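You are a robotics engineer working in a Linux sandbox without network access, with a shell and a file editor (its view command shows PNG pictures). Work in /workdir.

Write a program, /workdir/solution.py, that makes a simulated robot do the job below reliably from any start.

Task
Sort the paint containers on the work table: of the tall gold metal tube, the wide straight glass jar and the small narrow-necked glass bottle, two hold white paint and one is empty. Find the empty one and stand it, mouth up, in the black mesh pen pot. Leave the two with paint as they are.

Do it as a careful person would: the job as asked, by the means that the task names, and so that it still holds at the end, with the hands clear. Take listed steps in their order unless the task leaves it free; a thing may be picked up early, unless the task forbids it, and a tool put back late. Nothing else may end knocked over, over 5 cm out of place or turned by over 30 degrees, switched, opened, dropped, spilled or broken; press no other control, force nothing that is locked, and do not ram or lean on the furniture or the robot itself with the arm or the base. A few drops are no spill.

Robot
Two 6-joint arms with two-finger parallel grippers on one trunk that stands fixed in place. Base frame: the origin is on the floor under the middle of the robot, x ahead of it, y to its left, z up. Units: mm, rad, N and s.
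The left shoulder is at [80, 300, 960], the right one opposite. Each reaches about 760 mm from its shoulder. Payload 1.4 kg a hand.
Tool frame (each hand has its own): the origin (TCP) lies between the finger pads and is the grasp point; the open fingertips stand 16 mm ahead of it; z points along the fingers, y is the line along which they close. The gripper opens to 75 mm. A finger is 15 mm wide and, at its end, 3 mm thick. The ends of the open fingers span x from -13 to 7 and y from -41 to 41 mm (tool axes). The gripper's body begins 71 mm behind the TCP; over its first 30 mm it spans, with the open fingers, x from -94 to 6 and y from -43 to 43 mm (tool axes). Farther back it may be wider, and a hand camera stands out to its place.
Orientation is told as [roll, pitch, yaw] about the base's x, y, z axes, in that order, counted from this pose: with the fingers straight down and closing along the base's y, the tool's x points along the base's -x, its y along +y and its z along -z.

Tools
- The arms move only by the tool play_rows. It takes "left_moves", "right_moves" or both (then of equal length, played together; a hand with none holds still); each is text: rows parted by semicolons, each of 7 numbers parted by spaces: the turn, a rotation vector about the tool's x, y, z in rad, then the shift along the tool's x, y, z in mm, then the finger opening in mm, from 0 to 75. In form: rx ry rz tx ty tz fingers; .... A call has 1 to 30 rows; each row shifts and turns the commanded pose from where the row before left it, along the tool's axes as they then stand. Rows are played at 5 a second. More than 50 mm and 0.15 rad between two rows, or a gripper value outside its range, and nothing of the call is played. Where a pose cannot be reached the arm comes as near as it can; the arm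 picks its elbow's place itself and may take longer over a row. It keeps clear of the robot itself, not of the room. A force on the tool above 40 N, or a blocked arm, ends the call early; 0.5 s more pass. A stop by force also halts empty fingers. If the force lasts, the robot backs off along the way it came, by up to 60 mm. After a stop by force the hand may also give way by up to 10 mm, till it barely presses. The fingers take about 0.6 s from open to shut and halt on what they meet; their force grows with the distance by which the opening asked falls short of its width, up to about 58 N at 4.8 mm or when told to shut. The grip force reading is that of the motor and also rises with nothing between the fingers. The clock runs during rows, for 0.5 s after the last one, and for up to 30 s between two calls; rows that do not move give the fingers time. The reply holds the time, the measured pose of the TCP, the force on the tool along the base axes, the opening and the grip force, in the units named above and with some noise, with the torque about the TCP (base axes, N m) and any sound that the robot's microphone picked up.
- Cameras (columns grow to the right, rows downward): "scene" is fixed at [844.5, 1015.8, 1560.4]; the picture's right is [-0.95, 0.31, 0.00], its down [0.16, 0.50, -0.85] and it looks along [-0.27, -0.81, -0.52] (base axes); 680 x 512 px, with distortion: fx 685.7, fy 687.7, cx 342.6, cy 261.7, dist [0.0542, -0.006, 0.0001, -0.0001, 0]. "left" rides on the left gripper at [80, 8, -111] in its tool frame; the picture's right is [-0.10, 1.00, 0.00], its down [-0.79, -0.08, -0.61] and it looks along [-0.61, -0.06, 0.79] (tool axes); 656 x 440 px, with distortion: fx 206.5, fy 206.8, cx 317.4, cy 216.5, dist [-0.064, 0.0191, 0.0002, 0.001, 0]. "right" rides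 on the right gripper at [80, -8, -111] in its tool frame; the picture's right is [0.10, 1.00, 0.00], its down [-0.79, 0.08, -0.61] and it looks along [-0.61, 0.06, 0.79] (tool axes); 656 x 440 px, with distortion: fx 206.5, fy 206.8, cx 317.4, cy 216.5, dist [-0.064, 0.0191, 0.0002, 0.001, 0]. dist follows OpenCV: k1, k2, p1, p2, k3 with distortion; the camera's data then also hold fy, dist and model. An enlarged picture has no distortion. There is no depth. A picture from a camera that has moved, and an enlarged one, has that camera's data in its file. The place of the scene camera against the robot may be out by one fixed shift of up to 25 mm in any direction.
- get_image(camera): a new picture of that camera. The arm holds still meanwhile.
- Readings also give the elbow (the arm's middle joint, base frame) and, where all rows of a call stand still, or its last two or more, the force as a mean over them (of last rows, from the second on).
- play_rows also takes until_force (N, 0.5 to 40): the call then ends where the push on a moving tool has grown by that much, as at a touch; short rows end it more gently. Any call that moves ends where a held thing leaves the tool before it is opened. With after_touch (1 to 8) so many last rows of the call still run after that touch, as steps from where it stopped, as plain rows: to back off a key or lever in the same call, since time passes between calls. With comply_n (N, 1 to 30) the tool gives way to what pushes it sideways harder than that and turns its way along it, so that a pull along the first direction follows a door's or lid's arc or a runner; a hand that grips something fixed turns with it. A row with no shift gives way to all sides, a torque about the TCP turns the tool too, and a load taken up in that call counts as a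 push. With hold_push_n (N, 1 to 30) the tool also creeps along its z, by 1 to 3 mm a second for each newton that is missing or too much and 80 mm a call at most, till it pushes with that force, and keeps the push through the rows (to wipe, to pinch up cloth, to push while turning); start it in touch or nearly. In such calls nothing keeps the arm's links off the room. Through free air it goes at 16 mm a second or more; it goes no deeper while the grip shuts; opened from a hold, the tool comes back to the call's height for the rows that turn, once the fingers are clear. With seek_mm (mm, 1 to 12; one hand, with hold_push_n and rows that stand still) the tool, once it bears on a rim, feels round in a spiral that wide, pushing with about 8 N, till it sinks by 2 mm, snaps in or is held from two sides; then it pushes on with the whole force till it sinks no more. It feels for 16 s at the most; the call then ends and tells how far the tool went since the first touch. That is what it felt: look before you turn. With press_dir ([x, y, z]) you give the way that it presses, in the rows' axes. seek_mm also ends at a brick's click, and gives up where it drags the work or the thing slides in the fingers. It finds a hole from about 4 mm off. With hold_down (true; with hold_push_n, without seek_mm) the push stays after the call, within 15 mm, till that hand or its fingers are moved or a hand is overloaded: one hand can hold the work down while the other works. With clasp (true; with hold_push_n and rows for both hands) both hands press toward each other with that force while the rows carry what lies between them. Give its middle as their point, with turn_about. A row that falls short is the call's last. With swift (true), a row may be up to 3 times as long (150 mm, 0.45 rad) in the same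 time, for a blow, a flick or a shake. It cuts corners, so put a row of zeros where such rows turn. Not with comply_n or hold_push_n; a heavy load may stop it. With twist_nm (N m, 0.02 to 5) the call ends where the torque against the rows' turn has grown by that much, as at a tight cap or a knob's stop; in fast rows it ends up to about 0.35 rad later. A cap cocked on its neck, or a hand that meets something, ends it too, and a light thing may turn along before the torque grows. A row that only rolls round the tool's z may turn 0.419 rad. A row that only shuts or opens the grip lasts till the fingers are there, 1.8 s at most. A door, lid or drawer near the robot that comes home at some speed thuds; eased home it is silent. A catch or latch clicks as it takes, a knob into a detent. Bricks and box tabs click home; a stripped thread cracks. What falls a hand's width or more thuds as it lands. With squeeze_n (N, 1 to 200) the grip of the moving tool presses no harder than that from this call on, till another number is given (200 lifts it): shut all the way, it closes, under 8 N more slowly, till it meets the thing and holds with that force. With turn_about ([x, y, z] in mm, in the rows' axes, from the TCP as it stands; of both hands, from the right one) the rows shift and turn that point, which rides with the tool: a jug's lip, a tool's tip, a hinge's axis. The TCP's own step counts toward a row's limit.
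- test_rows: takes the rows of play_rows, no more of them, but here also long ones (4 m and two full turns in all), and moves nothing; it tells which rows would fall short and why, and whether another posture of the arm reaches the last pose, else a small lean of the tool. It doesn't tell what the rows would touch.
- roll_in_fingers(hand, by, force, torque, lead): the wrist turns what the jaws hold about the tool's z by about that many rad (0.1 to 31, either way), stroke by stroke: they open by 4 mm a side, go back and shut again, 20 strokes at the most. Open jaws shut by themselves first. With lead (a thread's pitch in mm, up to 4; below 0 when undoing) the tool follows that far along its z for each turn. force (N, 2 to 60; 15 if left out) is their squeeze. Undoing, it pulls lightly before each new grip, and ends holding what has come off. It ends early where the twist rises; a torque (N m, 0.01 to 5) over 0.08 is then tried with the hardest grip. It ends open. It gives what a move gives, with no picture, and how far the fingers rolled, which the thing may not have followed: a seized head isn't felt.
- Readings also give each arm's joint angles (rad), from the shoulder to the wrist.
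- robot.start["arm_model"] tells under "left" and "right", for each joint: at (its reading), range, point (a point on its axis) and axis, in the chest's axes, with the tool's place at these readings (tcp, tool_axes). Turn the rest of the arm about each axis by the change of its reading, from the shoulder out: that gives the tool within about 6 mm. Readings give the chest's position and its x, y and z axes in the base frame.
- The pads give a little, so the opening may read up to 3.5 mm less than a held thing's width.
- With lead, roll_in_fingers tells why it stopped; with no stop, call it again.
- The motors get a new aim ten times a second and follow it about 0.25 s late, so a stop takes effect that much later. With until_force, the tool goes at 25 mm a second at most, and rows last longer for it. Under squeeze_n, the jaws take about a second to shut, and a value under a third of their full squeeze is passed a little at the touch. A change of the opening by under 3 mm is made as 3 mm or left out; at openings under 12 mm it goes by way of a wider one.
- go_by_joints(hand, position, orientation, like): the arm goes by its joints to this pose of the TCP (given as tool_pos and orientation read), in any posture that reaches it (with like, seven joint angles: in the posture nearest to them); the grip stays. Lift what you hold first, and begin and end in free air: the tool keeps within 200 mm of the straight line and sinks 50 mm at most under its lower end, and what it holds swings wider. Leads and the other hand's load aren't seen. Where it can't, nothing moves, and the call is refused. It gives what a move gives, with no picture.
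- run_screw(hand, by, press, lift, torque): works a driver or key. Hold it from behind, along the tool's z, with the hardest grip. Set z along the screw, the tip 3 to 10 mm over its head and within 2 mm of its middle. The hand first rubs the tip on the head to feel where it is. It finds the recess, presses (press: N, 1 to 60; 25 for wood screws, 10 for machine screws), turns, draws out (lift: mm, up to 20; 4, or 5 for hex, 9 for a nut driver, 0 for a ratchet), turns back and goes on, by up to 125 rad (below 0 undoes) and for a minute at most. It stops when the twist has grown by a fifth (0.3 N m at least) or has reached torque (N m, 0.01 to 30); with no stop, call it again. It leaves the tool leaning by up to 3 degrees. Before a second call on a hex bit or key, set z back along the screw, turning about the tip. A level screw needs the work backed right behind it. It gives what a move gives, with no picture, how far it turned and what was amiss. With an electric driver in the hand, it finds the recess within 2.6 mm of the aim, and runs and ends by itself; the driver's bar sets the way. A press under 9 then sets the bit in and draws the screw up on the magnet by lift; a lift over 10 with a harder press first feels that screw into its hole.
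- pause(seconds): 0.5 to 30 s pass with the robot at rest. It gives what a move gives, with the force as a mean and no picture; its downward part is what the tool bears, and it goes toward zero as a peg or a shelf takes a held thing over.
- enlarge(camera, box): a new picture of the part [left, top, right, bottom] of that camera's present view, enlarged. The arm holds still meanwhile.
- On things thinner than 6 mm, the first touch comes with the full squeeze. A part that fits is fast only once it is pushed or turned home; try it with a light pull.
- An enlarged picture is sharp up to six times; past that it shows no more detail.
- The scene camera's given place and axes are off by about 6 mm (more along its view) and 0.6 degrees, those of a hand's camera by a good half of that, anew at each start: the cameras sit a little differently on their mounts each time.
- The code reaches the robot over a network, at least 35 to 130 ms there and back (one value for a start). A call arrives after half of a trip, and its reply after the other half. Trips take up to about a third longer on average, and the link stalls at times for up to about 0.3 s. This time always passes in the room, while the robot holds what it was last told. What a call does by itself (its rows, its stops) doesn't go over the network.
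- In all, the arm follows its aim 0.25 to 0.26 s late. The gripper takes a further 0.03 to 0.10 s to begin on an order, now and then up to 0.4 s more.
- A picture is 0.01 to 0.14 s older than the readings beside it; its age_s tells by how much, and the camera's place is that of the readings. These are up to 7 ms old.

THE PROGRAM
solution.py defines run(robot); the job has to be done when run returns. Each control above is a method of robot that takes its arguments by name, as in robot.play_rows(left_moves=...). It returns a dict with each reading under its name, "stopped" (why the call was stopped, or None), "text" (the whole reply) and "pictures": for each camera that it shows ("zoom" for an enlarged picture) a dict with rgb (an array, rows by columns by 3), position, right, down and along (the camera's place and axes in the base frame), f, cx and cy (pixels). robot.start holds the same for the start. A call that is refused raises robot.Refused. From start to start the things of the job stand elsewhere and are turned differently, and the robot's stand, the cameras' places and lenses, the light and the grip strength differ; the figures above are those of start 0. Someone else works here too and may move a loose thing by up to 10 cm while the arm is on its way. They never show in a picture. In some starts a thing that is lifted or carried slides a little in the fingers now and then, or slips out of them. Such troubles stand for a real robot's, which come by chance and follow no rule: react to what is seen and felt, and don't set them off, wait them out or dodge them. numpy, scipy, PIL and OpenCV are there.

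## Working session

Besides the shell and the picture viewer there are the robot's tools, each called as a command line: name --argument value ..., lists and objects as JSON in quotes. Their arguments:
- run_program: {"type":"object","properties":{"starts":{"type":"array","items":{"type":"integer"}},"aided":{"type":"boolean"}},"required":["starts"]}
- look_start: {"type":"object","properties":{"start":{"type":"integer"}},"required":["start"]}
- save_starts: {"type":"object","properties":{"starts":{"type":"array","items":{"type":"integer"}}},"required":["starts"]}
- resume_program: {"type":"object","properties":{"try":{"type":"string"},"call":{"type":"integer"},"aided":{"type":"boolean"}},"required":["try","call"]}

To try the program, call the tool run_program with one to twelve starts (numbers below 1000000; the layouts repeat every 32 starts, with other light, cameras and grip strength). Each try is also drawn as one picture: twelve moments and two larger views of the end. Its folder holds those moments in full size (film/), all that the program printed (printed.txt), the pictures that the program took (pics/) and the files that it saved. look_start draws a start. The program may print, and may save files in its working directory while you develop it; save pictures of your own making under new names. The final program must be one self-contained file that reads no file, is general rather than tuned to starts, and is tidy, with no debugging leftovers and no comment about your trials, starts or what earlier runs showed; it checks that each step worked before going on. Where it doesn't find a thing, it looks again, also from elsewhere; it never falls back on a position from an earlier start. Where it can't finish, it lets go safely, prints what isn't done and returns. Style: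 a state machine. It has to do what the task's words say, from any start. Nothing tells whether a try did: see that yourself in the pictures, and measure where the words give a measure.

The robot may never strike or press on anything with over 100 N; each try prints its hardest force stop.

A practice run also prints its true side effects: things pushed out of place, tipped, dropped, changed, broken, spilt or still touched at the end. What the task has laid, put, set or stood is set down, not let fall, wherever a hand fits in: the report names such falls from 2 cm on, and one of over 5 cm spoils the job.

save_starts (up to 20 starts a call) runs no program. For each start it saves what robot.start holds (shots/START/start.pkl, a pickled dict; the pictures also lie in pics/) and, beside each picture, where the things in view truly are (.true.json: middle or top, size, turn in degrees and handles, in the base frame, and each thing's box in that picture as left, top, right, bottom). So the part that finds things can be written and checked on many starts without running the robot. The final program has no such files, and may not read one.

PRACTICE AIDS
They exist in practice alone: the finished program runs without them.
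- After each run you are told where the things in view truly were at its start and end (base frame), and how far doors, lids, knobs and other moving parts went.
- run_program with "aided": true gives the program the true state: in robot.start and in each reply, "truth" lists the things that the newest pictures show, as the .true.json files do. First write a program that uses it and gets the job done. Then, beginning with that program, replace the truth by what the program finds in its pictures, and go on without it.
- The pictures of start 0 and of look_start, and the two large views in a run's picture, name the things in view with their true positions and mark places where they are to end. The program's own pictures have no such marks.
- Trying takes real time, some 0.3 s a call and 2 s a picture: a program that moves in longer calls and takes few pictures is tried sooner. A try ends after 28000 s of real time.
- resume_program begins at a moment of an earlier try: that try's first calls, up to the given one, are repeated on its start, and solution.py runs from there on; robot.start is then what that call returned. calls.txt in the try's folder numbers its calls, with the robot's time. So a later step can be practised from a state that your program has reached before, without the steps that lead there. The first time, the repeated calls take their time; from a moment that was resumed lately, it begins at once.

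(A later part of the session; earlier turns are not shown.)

View /workdir/v/m0.png

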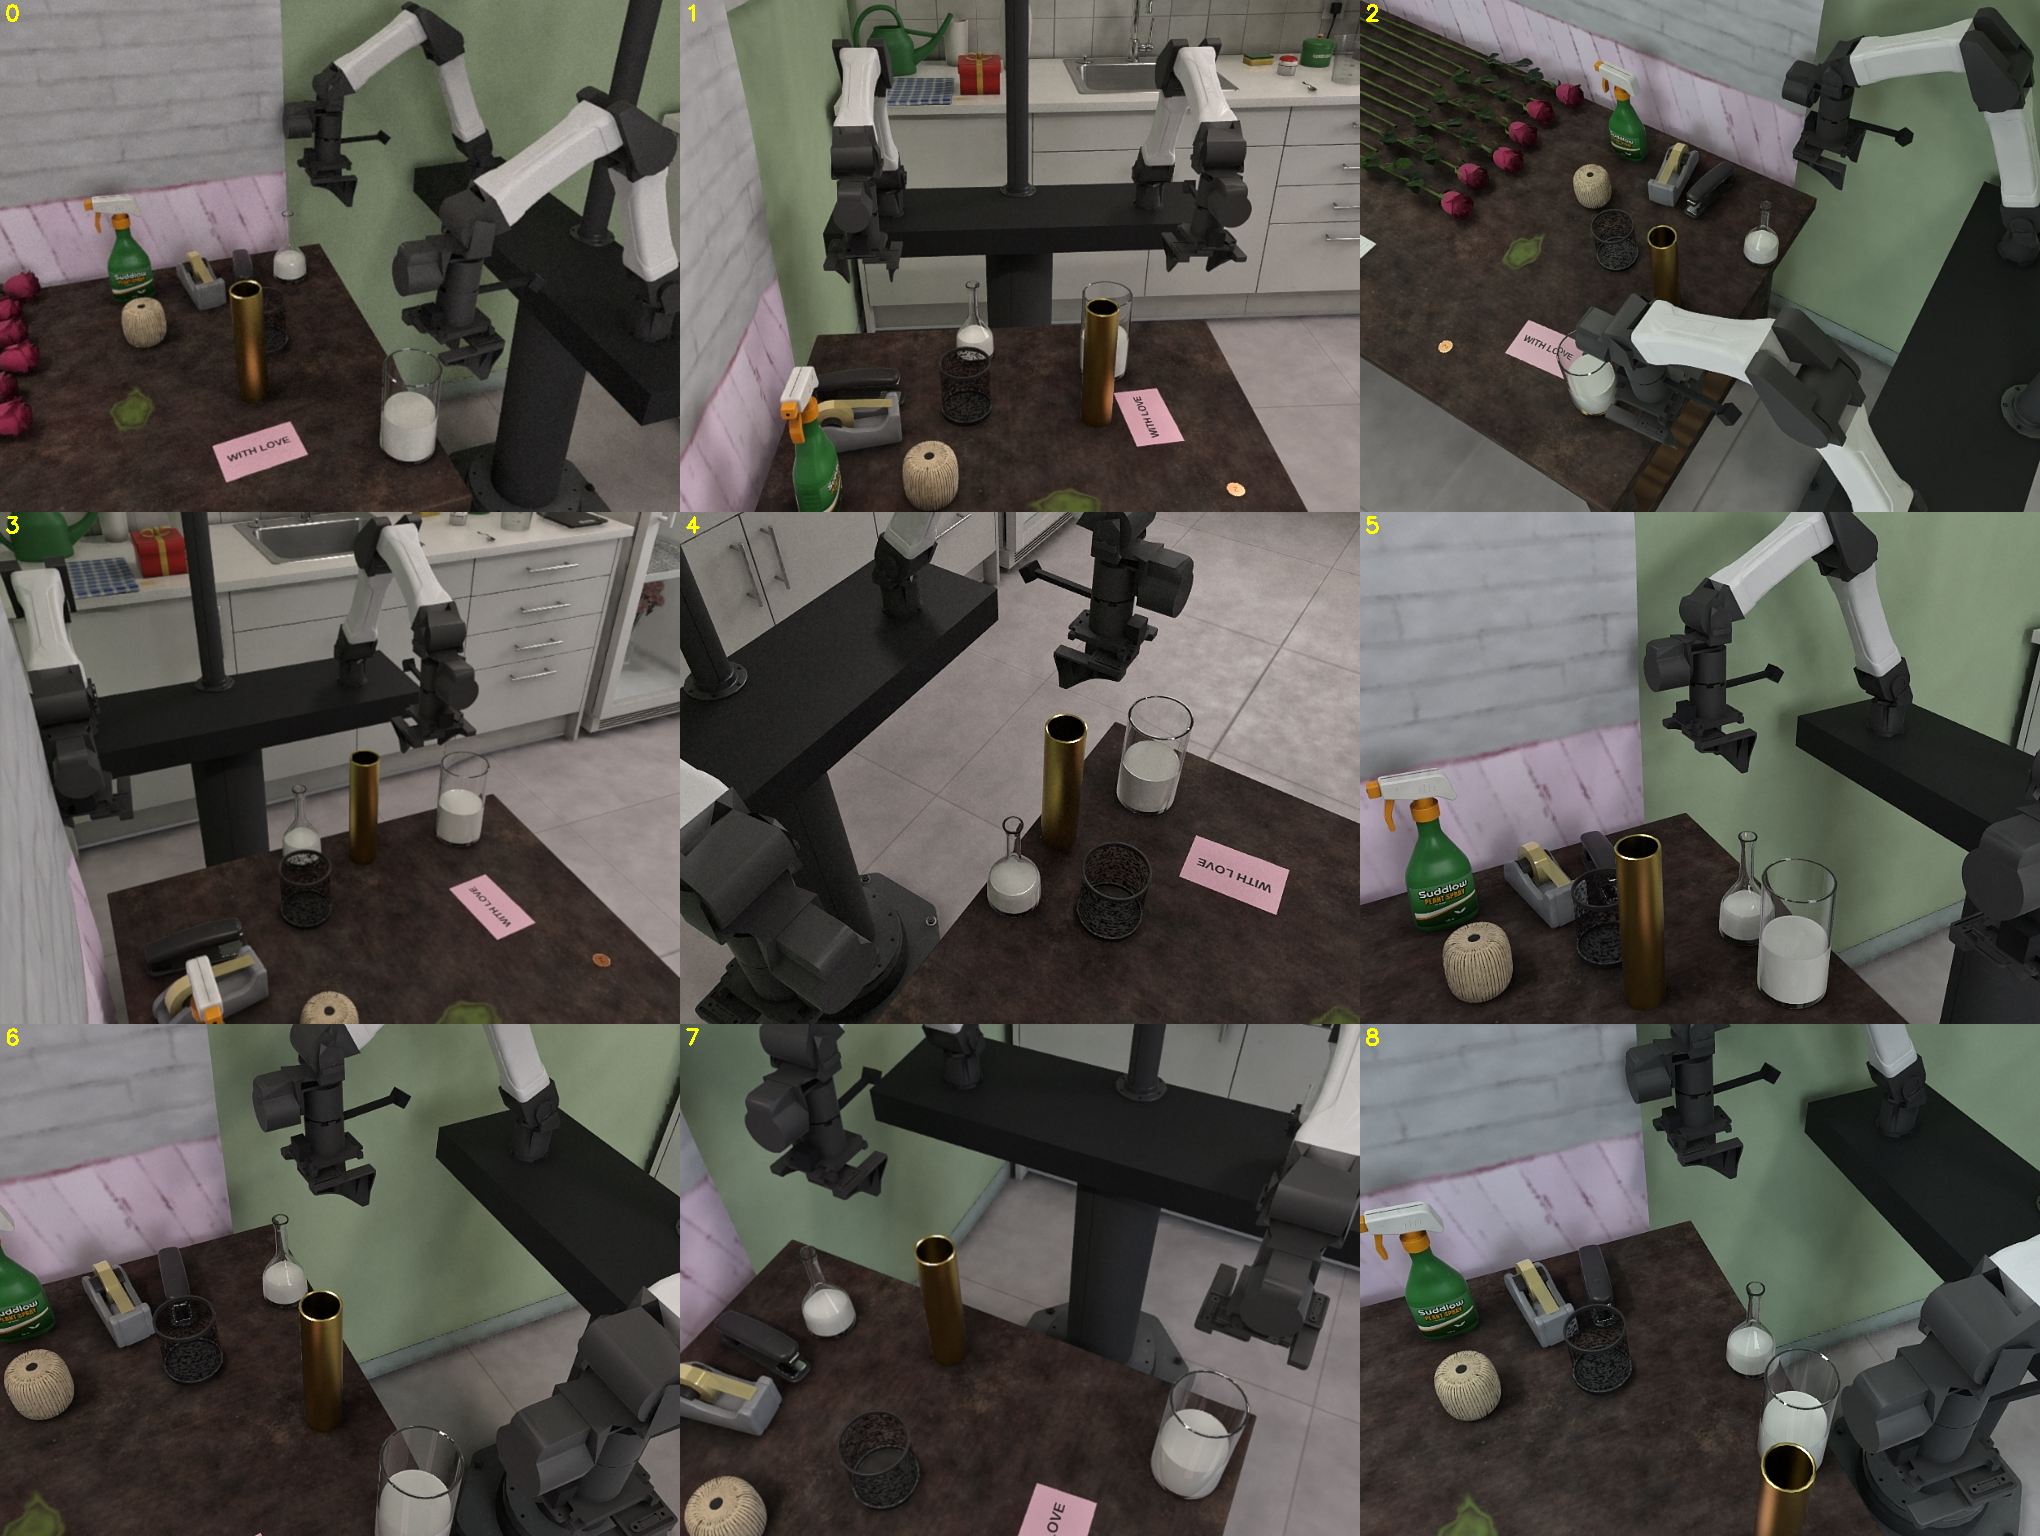

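View /workdir/v/m1.png

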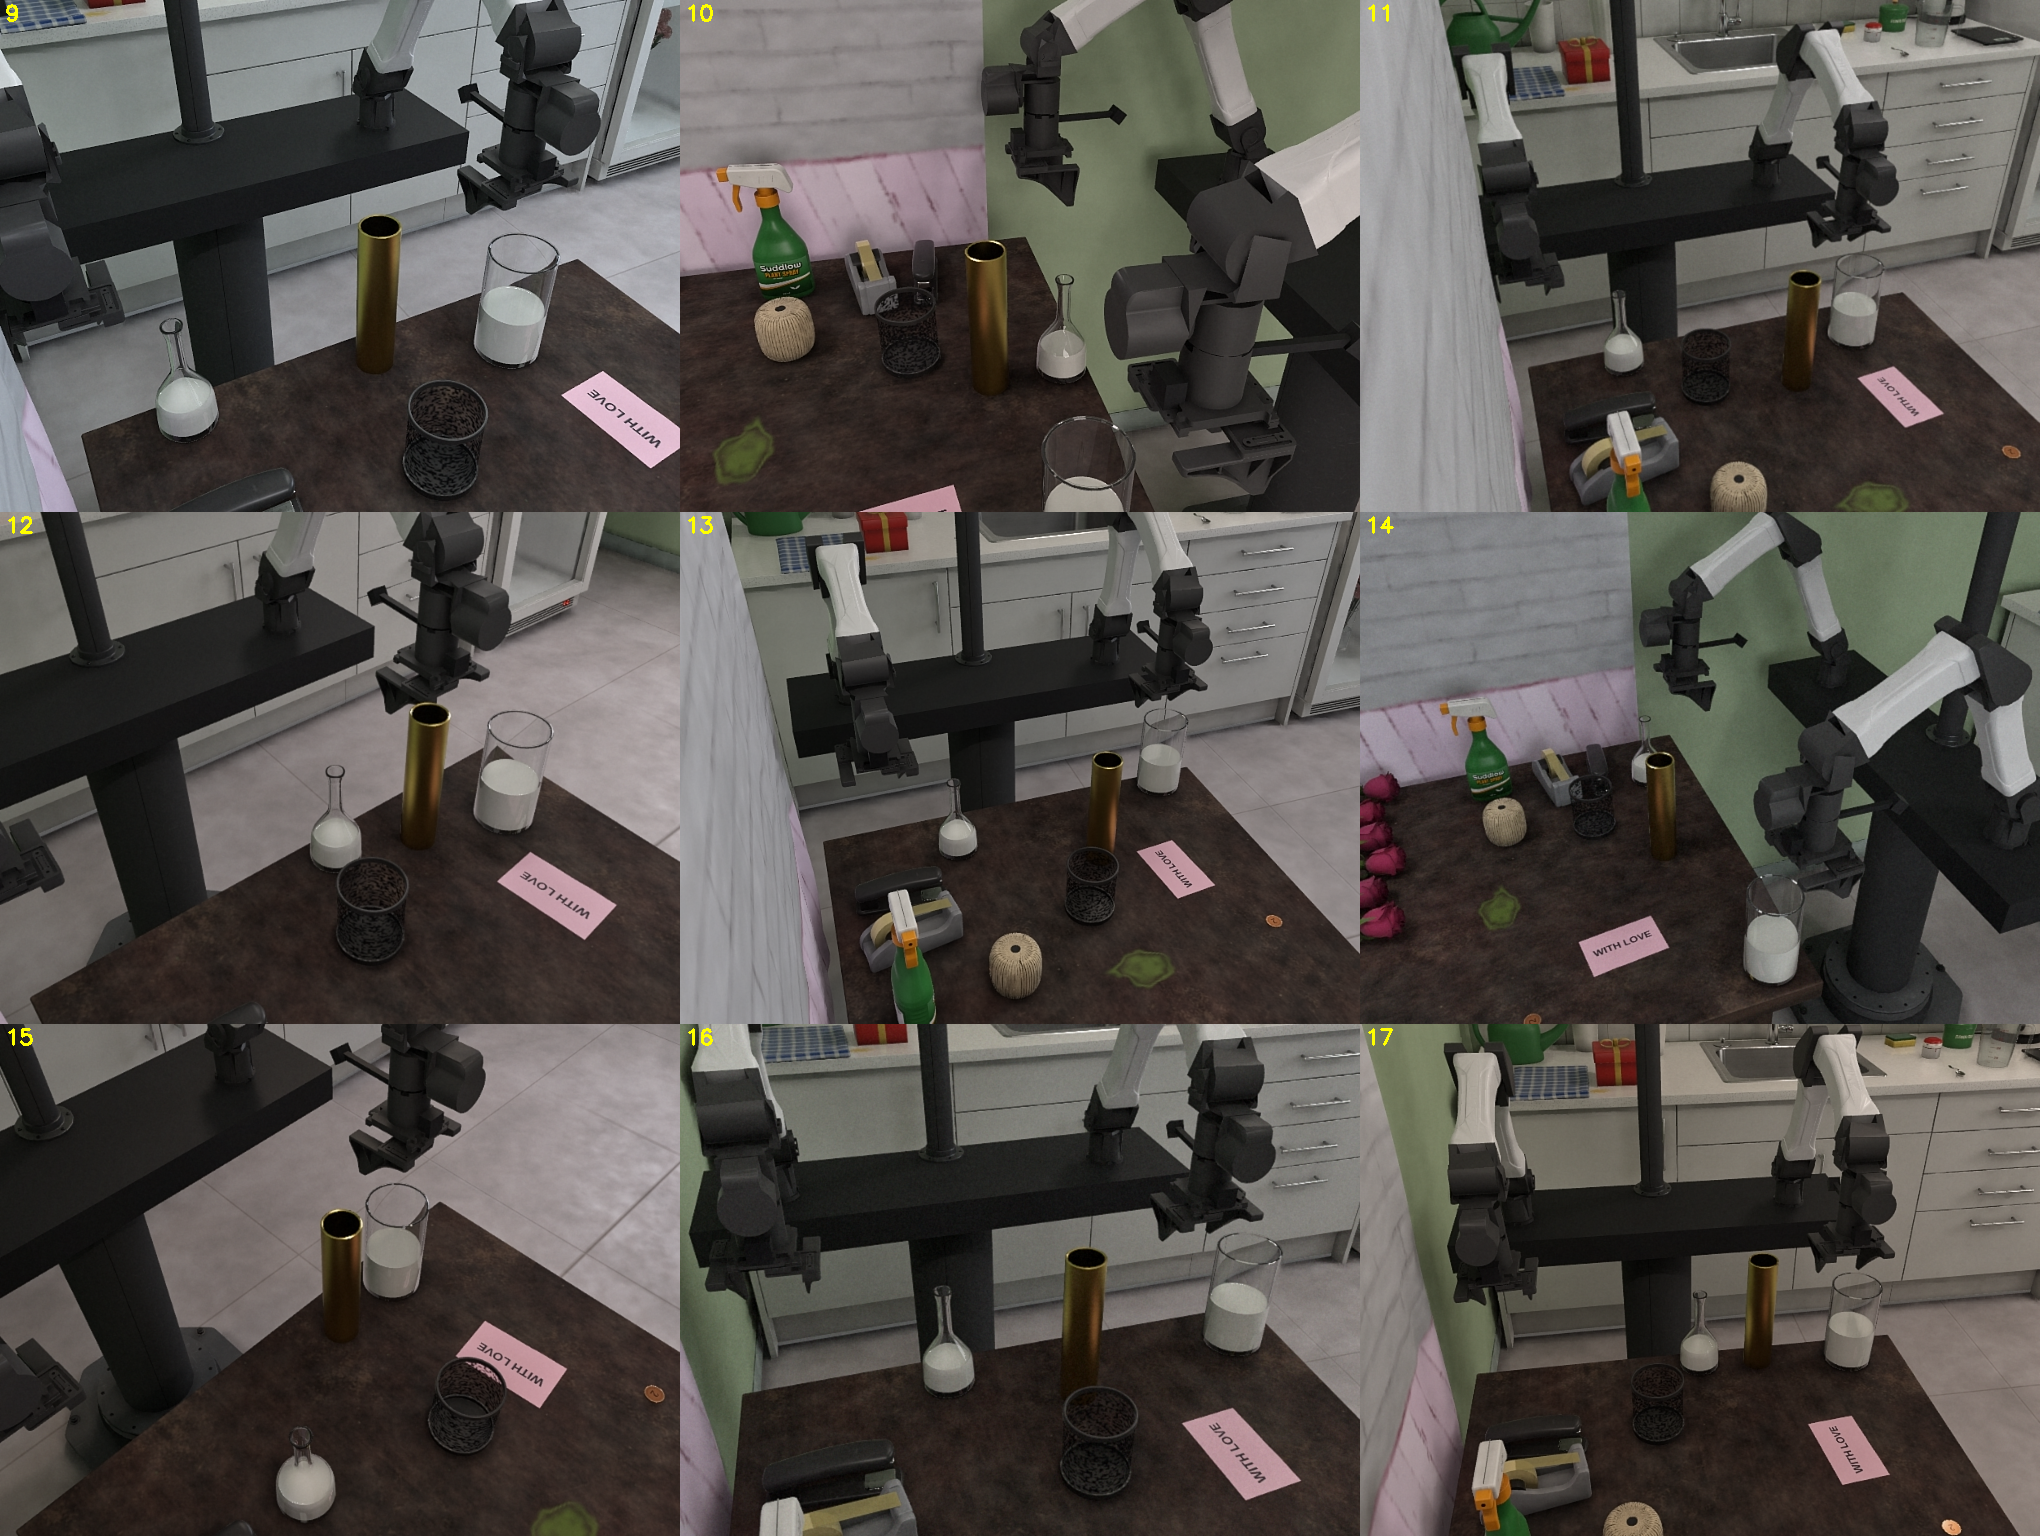

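View /workdir/v/m2.png

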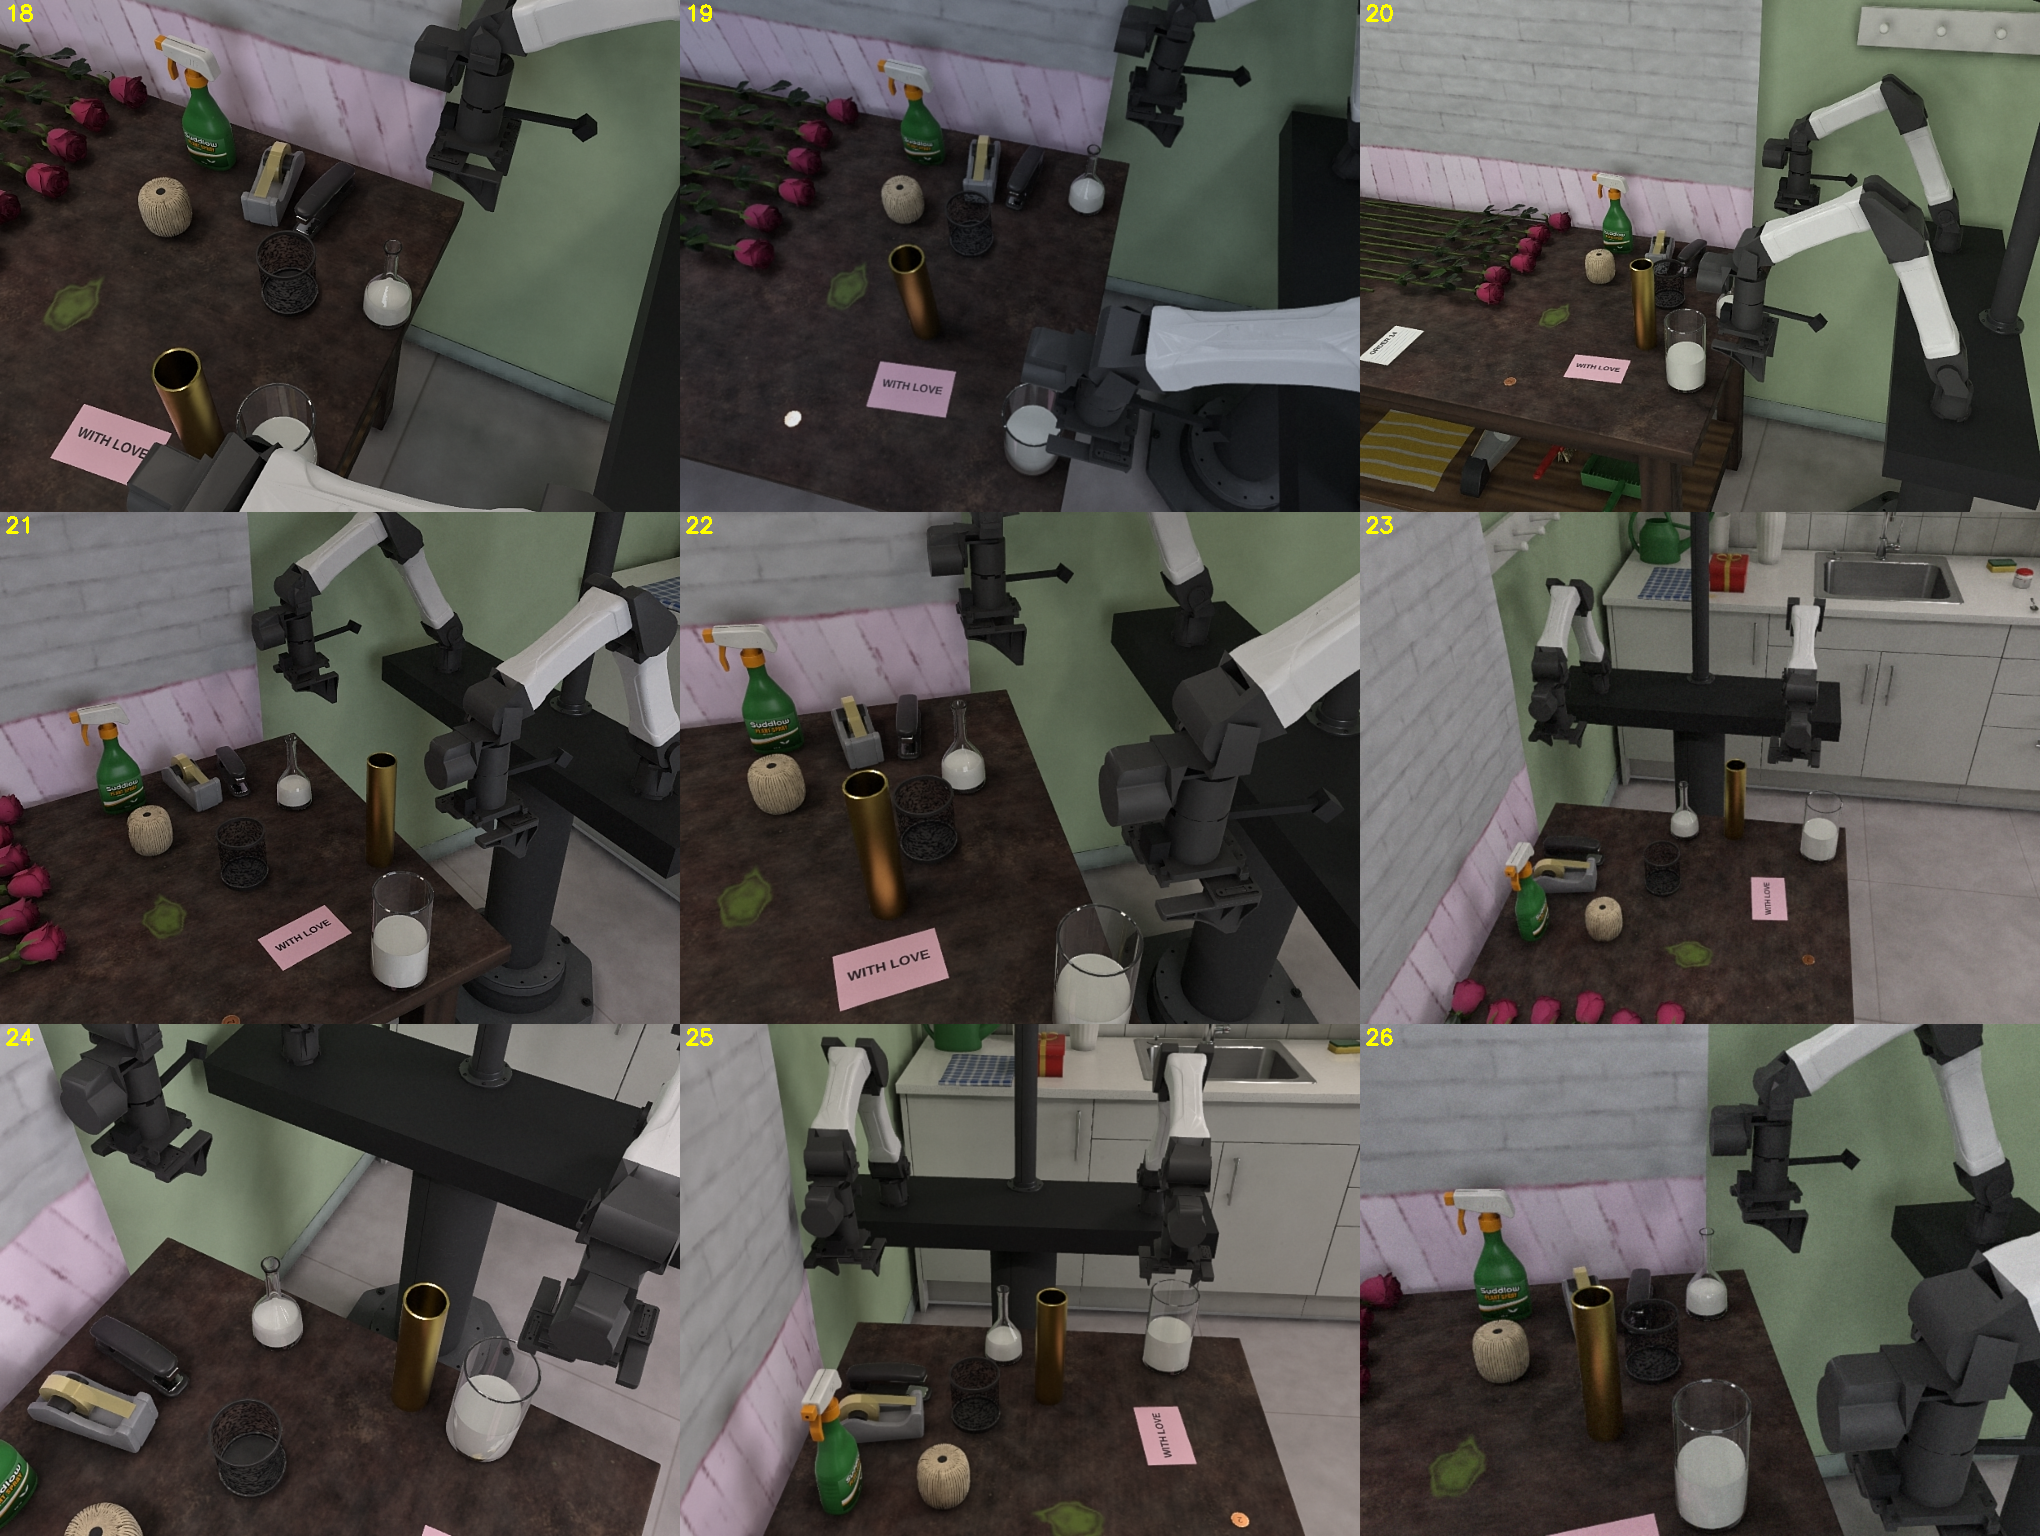

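View /workdir/v/m3.png

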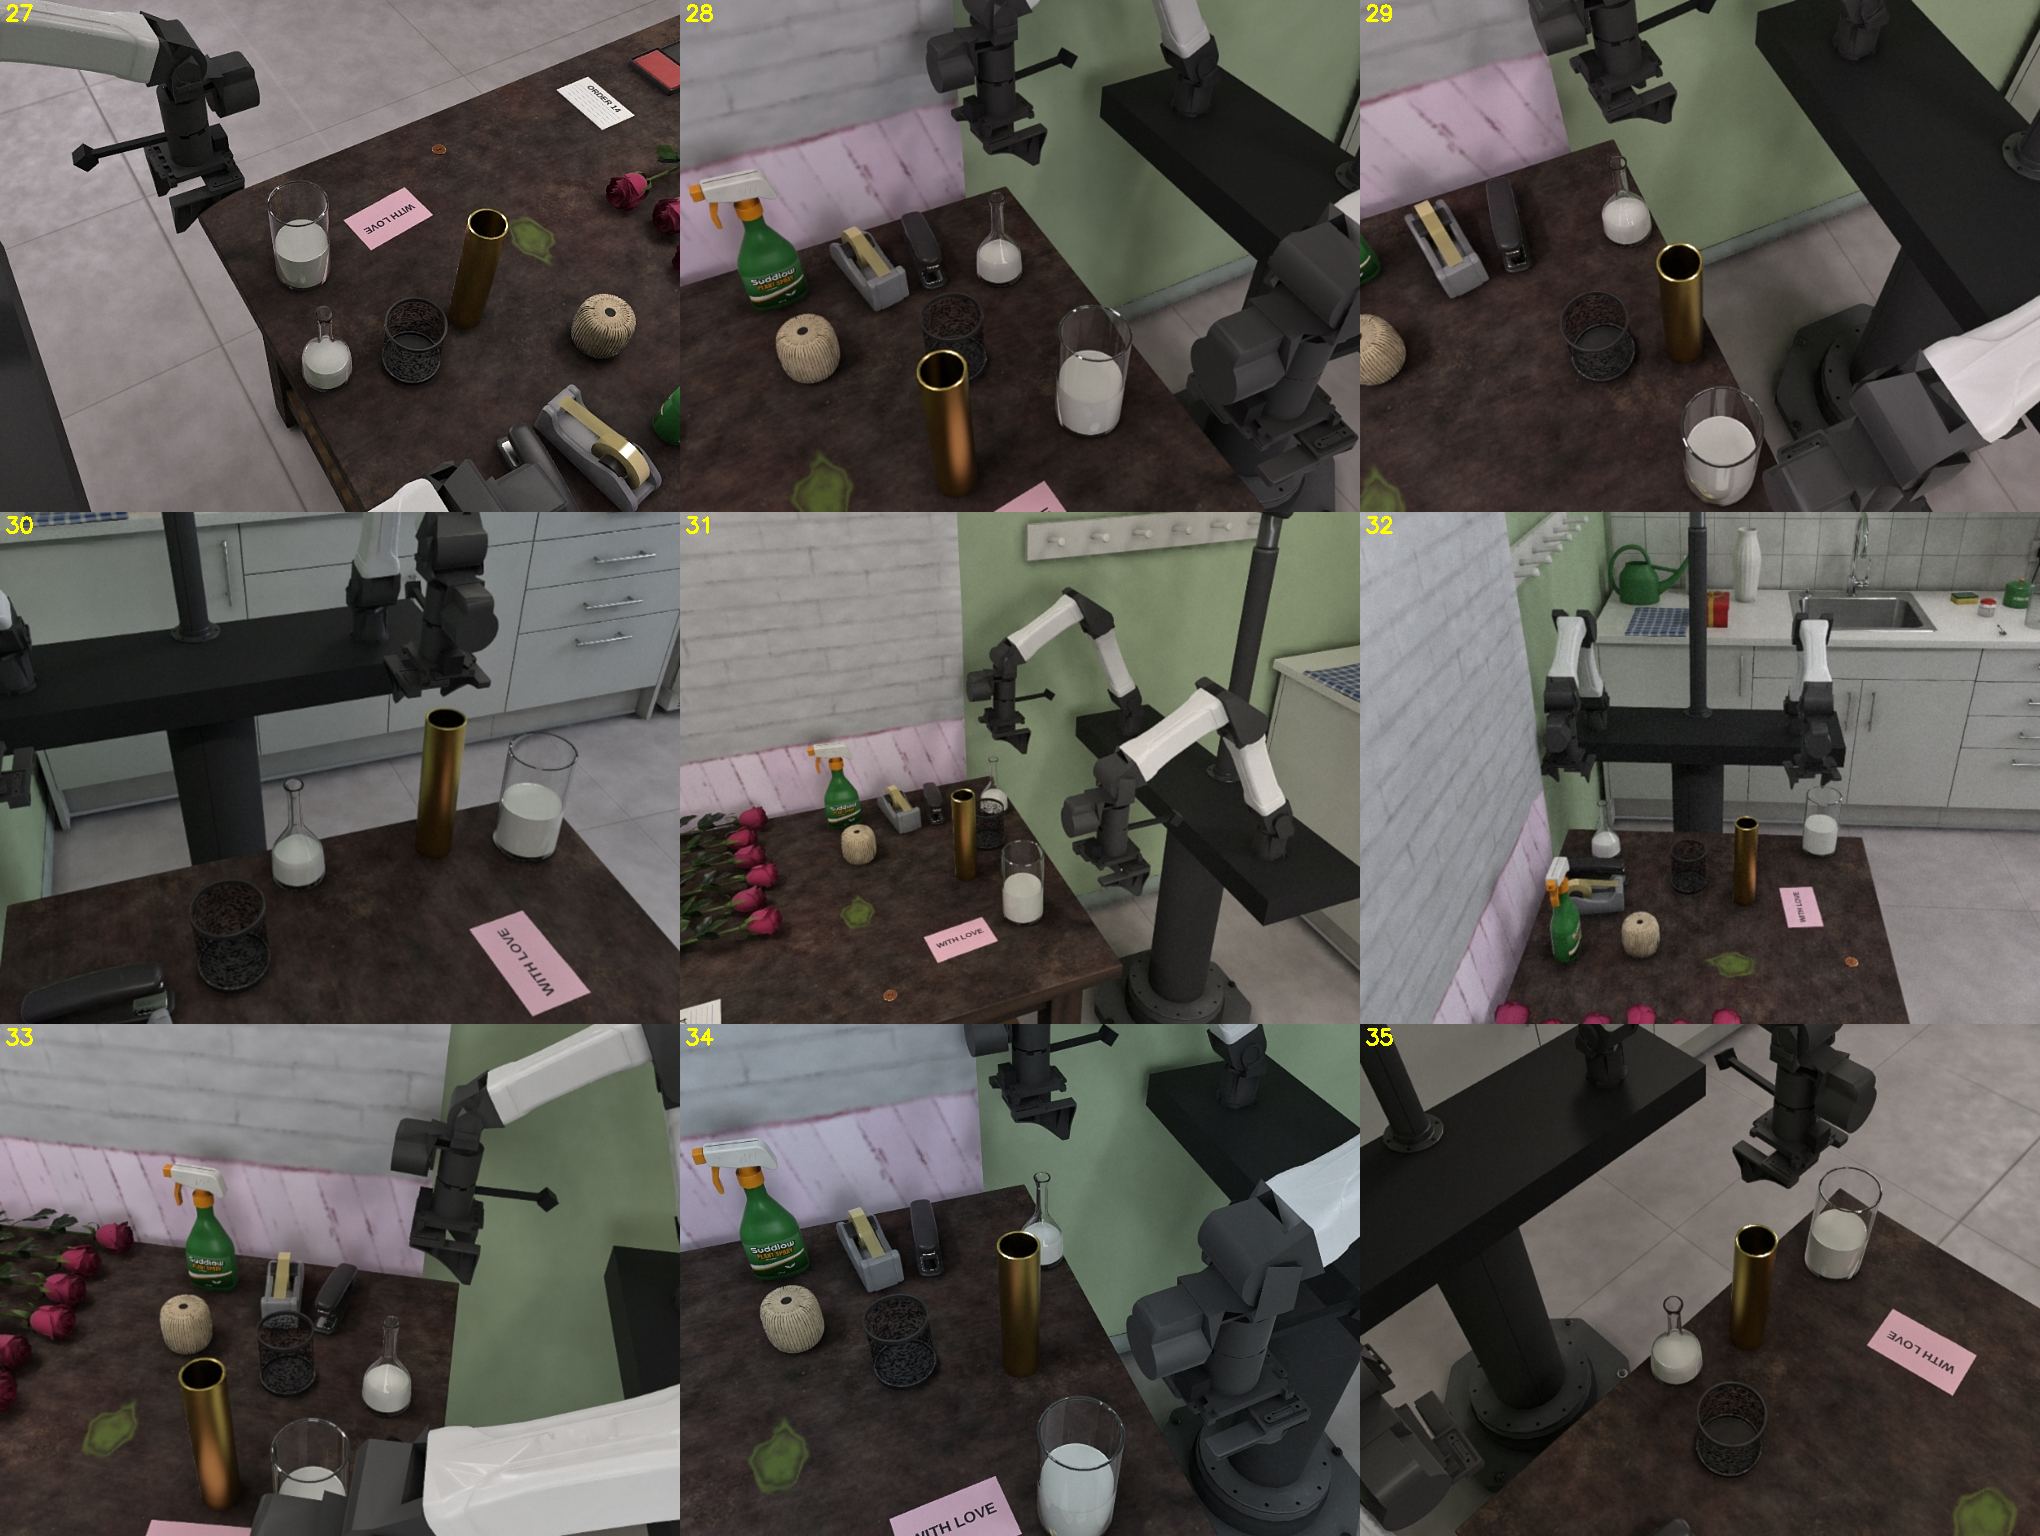

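```bash
cd /workdir; cat > an1.py <<'E'
import json,pickle,numpy as np
from scipy.spatial.transform import Rotation as Rot
np.set_printoptions(precision=3,suppress=True,linewidth=150)
def truth(s):
    t={}
    for c in ['scene','left','right']:
        for th in json.load(open(f'shots/{s}/pics/000_{c}.true.json'))['things']:
            t.setdefault(th['name'],th)
    return t
if __name__=='__main__':
  for s in range(32):
    t=truth(s)
    o=[]
    for n in ['metal tube vase','pen pot']:
        c=np.array(t[n]['centre'][:2])
        o+=[np.linalg.norm(c-[60,300])-20,np.linalg.norm(c-[60,-300])-20]
    print(s,'tube L %.0f R %.0f  pot L %.0f R %.0f'%tuple(o),' best %.0f'%min(max(o[0],o[2]),max(o[1],o[3])))
  # arm model at zero
  for s in [0,1,13]:
   for side in ['left','right']:
    m=pickle.load(open(f'shots/{s}/start.pkl','rb'))['arm_model'][side]
    P=np.array(m['point']);A=np.array(m['axis']);at=np.array(m['at'])
    q=np.array([0,0,0,0,0,np.pi/2,0])
    R=np.eye(3);t=np.zeros(3);pts=[];axs=[]
    for i in range(7):
        pts.append(R@P[i]+t);axs.append(R@A[i])
        if i==2: continue
        Ri=Rot.from_rotvec(A[i]/np.linalg.norm(A[i])*(q[i]-at[i])).as_matrix()
        t=t+R@(P[i]-Ri@P[i]);R=R@Ri
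    if s==0: print(np.c_[pts,axs])
    print(side,R@m['tcp']+t,(R@np.array(m['tool_axes']).T).T.ravel())
E
python3 an1.py
```

```text
0 tube L 641 R 760  pot L 638 R 651  best 641
1 tube L 625 R 700  pot L 695 R 584  best 695
2 tube L 548 R 622  pot L 701 R 726  best 701
3 tube L 480 R 611  pot L 623 R 607  best 611
4 tube L 459 R 566  pot L 594 R 618  best 594
5 tube L 685 R 681  pot L 738 R 652  best 681
6 tube L 578 R 585  pot L 775 R 651  best 651
7 tube L 582 R 510  pot L 738 R 702  best 702
8 tube L 505 R 759  pot L 698 R 655  best 698
9 tube L 490 R 545  pot L 660 R 686  best 660
10 tube L 579 R 598  pot L 702 R 657  best 657
11 tube L 584 R 694  pot L 619 R 588  best 619
12 tube L 468 R 670  pot L 604 R 639  best 604
13 tube L 573 R 628  pot L 700 R 692  best 692
14 tube L 575 R 606  pot L 725 R 650  best 650
15 tube L 480 R 586  pot L 681 R 759  best 681
16 tube L 542 R 611  pot L 676 R 710  best 676
17 tube L 443 R 590  pot L 656 R 597  best 597
18 tube L 543 R 705  pot L 660 R 586  best 660
19 tube L 669 R 797  pot L 715 R 686  best 715
20 tube L 634 R 767  pot L 698 R 685  best 698
21 tube L 473 R 605  pot L 713 R 747  best 713
22 tube L 609 R 719  pot L 585 R 610  best 609
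23 tube L 500 R 668  pot L 731 R 753  best 731
24 tube L 465 R 612  pot L 681 R 691  best 681
25 tube L 555 R 632  pot L 663 R 625  best 632
26 tube L 709 R 690  pot L 711 R 582  best 690
27 tube L 704 R 708  pot L 617 R 598  best 704
28 tube L 645 R 750  pot L 645 R 614  best 645
29 tube L 493 R 521  pot L 597 R 587  best 587
30 tube L 438 R 685  pot L 649 R 598  best 649
31 tube L 628 R 656  pot L 607 R 534  best 628
[[ 60.    300.    -40.9     0.      0.     -1.   ]
 [ 80.    300.016   0.      0.      1.      0.   ]
 [ 80.    300.016   0.      0.      0.      0.   ]
 [ 79.95  300.018 263.976   0.      1.      0.   ]
 [ 19.862 299.932 509.039   0.      1.      0.   ]
 [-19.579 299.984 583.04   -1.      0.     -0.   ]
 [ 19.941 300.056 618.406   0.      0.     -1.   ]]
left [ 63.915 300.017 749.38 ] [ 1. -0.  0.  0.  1.  0. -0. -0.  1.]
[[  60.    -300.     -40.9      0.       0.       1.   ]
 [  80.    -299.956    0.      -0.       1.       0.   ]
 [  80.    -299.956    0.       0.       0.       0.   ]
 [  79.982 -300.002  263.994   -0.       1.      -0.   ]
 [  19.959 -300.01   509.065   -0.       1.       0.   ]
 [ -19.475 -300.026  583.075    1.       0.      -0.   ]
 [  19.986 -300.066  618.375    0.      -0.       1.   ]]
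right [  64.047 -300.007  749.343] [ 1.  0. -0. -0.  1.  0.  0. -0.  1.]
left [ 63.946 300.012 749.289] [ 1. -0. -0.  0.  1.  0.  0. -0.  1.]
right [  64.092 -299.94   749.332] [ 1.  0. -0. -0.  1. -0. -0.  0.  1.]
left [ 63.933 299.983 749.344] [ 1.  0.  0. -0.  1. -0. -0.  0.  1.]
right [  64.119 -299.964  749.384] [ 1.  0. -0. -0.  1. -0.  0.  0.  1.]
```

```bash
cd /workdir; cat > explib.py <<'E'
import pickle, time, numpy as np, cv2
from scipy.spatial.transform import Rotation as Rot
np.set_printoptions(precision=3,suppress=True,linewidth=170)
DOWN=np.diag([-1.,1,-1])
def R_of(o): return Rot.from_euler('xyz',o).as_matrix()@DOWN
def o_of(R): return Rot.from_matrix(R@DOWN).as_euler('xyz')
def aim(az,pitch):
    "fingers toward azimuth az, pitched down by pitch (deg)"
    return Rot.from_euler('xyz',[0,np.radians(pitch-90),np.radians(az)]).as_matrix()@DOWN
class Rec:
    def __init__(s,robot): s.r=robot; s.log=[('start',{},robot.start)]; s.start=robot.start; s.Refused=robot.Refused; s.last=robot.start
    def __getattr__(s,n):
        f=getattr(s.r,n)
        def g(**k):
            o=f(**k); s.log.append((n,k,o))
            if 'left_tool_pos' in o: s.last=o
            return o
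        return g
    def save(s): pickle.dump(s.log,open('log.pkl','wb'))
def rows_to(p0,R0,p1,R1,grip,step=25,astep=0.1):
    n=max(1,int(np.ceil(max(np.linalg.norm(p1-p0)/step,np.linalg.norm(Rot.from_matrix(R0.T@R1).as_rotvec())/astep))))
    rv=Rot.from_matrix(R0.T@R1).as_rotvec()/n; out=[];R=R0
    for i in range(n):
        out.append(' '.join('%.5f'%v for v in [*rv,*(R.T@(p1-p0)/n),grip])); R=R@Rot.from_rotvec(rv).as_matrix()
    return '; '.join(out)
def pose(o,h): return np.array(o[h+'_tool_pos']),R_of(o[h+'_orientation'])
E
cat > e1.py <<'E'
def run(robot):
    r=Rec(robot)
    try:
        o=r.enlarge(camera='scene',box=[210,200,330,410]); print(o['text']); print({k:(v if k!='rgb' else v.shape) for k,v in o['pictures']['zoom'].items()})
        o=r.enlarge(camera='scene',box=[270,70,420,220]); print({k:(v if k!='rgb' else v.shape) for k,v in o['pictures']['zoom'].items()})
        o=r.test_rows(left_moves='0 0 0 0 0 -200 75; 0 0 0 -400 0 0 75'); print(o)
        o=r.play_rows(left_moves='0 0 0 10 0 -30 75;'*5+'0 0 0 0 0 0 75',right_moves='0 0 0 10 0 -30 75;'*5+'0 0 0 0 0 0 75'); print(o['text'],list(o),list(o['pictures']))
        for p,az,pt in [((450,200,1080),-20,60),((520,200,1080),-20,40),((600,180,1080),-15,25),((650,160,1050),-15,5),((450,100,1080),0,70)]:
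            o=r.go_by_joints(hand='left',position=list(p),orientation=list(o_of(aim(az,pt)))); print(p,o_of(aim(az,pt)),'\n',o['text'])
            o=r.get_image(camera='left'); print(list(o)) 
            o=r.get_image(camera='scene')
        o=r.enlarge(camera='left',box=[200,100,460,300]); print({k:(v if k!='rgb' else v.shape) for k,v in o['pictures']['zoom'].items()})
        print(o.get('truth'))
        o=r.go_by_joints(hand='left',position=[400,300,1050],orientation=[0,0,0])
        for p,az,pt in [((450,-200,1080),30,60),((550,-150,1050),30,45)]:
            o=r.go_by_joints(hand='right',position=list(p),orientation=list(o_of(aim(az,pt)))); print(p,o_of(aim(az,pt)),'\n',o['text'])
            o=r.get_image(camera='right')
            o=r.get_image(camera='scene')
    finally: r.save()
E
cat explib.py e1.py > solution.py
```

```text
(no output)
```

run_program --starts '[0]' --aided true

```text
start 0: the program crashed; ended at 7 s after 17 calls; force stops 0; side effects: none; picture: runs/003_start0/film.png
truly, at the start (base frame, mm): metal tube vase middle [702.0, 143.0, 865.0], turned 58.0 degrees; pen pot middle [653.0, 15.0, 809.0], turned 17.0 degrees; bud vase middle [551.0, -195.0, 835.0], turned 14.0 degrees; small cylinder vase middle [502.0, 331.0, 837.0], turned 0.0 degrees; stapler arm middle [650.0, -201.0, 801.0], turned to -0.0 degrees (shut 0.0, open 9.0); stapler middle [650.0, -200.0, 776.0], turned -96.0 degrees; message card middle [720.0, 270.0, 760.0], its own corners [[779.0, 314.0, 760.0], [653.0, 301.0, 760.0], [661.0, 226.0, 760.0], [787.0, 239.0, 760.0]], 100% lying open; tape dispenser middle [740.0, -200.0, 796.0], turned -80.0 degrees
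truly, at the end (base frame, mm): metal tube vase middle [702.0, 143.0, 865.0], turned 58.0 degrees; pen pot middle [653.0, 15.0, 809.0], turned 17.0 degrees; bud vase middle [551.0, -195.0, 835.0], turned 14.0 degrees; small cylinder vase middle [502.0, 331.0, 837.0], turned 0.0 degrees; message card middle [720.0, 270.0, 760.0], its own corners [[779.0, 314.0, 760.0], [653.0, 301.0, 760.0], [661.0, 226.0, 760.0], [787.0, 239.0, 760.0]], 100% lying open; stapler arm middle [650.0, -201.0, 801.0], turned to -0.0 degrees (shut 0.0, open 9.0); stapler middle [650.0, -200.0, 776.0], turned -96.0 degrees; ball of twine middle [860.0, -70.0, 795.0], turned -90.0 degrees; coin middle [880.0, 360.0, 761.0], turned -90.0 degrees
truly, parts that move: stapler arm turns from 0 (shut) to 9 (open) degrees: -0 at the start, -0 to -0 on the way, -0 at the end
ht_elbow: [151.0, -300.0, 1214.1]
chest position: [-0.0, -0.1, 960.0]
chest axes: [[1.0, 0.0, 0.0], [0.0, 1.0, 0.0], [0.0, 0.0, 1.0]]
['stopped', 'text', 'taken', 'truth', 'pictures']
(600, 180, 1080) [ 0.    -1.134 -0.262] 
 time: 5.0
left_tool_pos: [598.5, 182.6, 1087.3]
left_orientation: [0.002, -1.14, -0.265]
left_ft_force: [0.6, 0.2, 2.7]
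left_ft_torque: [0.05, 0.13, 0.0]
left_opening: 75.0
left_grip_force: 0.0
left_joint angles: [0.199, 0.305, 0.0, 1.442, 0.255, 1.513, -0.028]
left_elbow: [157.9, 280.0, 1211.9]
right_tool_pos: [350.8, -300.9, 1019.3]
right_orientation: [-0.007, 0.017, 0.007]
right_ft_force: [-0.2, 0.3, -1.9]
right_ft_torque: [0.02, -0.09, -0.02]
right_opening: 75.0
right_grip_force: 0.1
right_joint angles: [0.002, 0.271, 0.0, 1.363, 1.525, 1.578, -0.005]
right_elbow: [151.0, -300.0, 1214.1]
chest position: [-0.0, -0.1, 960.0]
chest axes: [[1.0, 0.0, 0.0], [0.0, 1.0, 0.0], [0.0, 0.0, 1.0]]
['stopped', 'text', 'taken', 'truth', 'pictures']
(650, 160, 1050) [ 0.    -1.484 -0.262] 
 time: 6.2
left_tool_pos: [650.0, 161.6, 1055.4]
left_orientation: [0.019, -1.489, -0.283]
left_ft_force: [-1.1, 0.4, 0.7]
left_ft_torque: [0.06, 0.06, -0.07]
left_opening: 75.0
left_grip_force: 0.1
left_joint angles: [0.218, 0.435, 0.0, 1.702, -0.483, 1.527, -0.005]
left_elbow: [187.9, 270.9, 1198.9]
right_tool_pos: [350.9, -300.9, 1019.3]
right_orientation: [-0.007, 0.017, 0.007]
right_ft_force: [0.0, 1.1, -0.6]
right_ft_torque: [-0.02, -0.02, -0.07]
right_opening: 75.0
right_grip_force: 0.3
right_joint angles: [0.002, 0.271, 0.0, 1.361, 1.525, 1.578, -0.005]
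right_elbow: [151.0, -300.0, 1214.1]
chest position: [-0.0, -0.1, 960.0]
chest axes: [[1.0, 0.0, 0.0], [0.0, 1.0, 0.0], [0.0, 0.0, 1.0]]
['stopped', 'text', 'taken', 'truth', 'pictures']
Traceback (most recent call last):
  File "solution.py", line 35, in run
    o=r.go_by_joints(hand='left',position=list(p),orientation=list(o_of(aim(az,pt)))); print(p,o_of(aim(az,pt)),'\n',o['text'])
  File "solution.py", line 15, in g
    o=f(**k); s.log.append((n,k,o))
Refused: it found no way there; nothing moved
```

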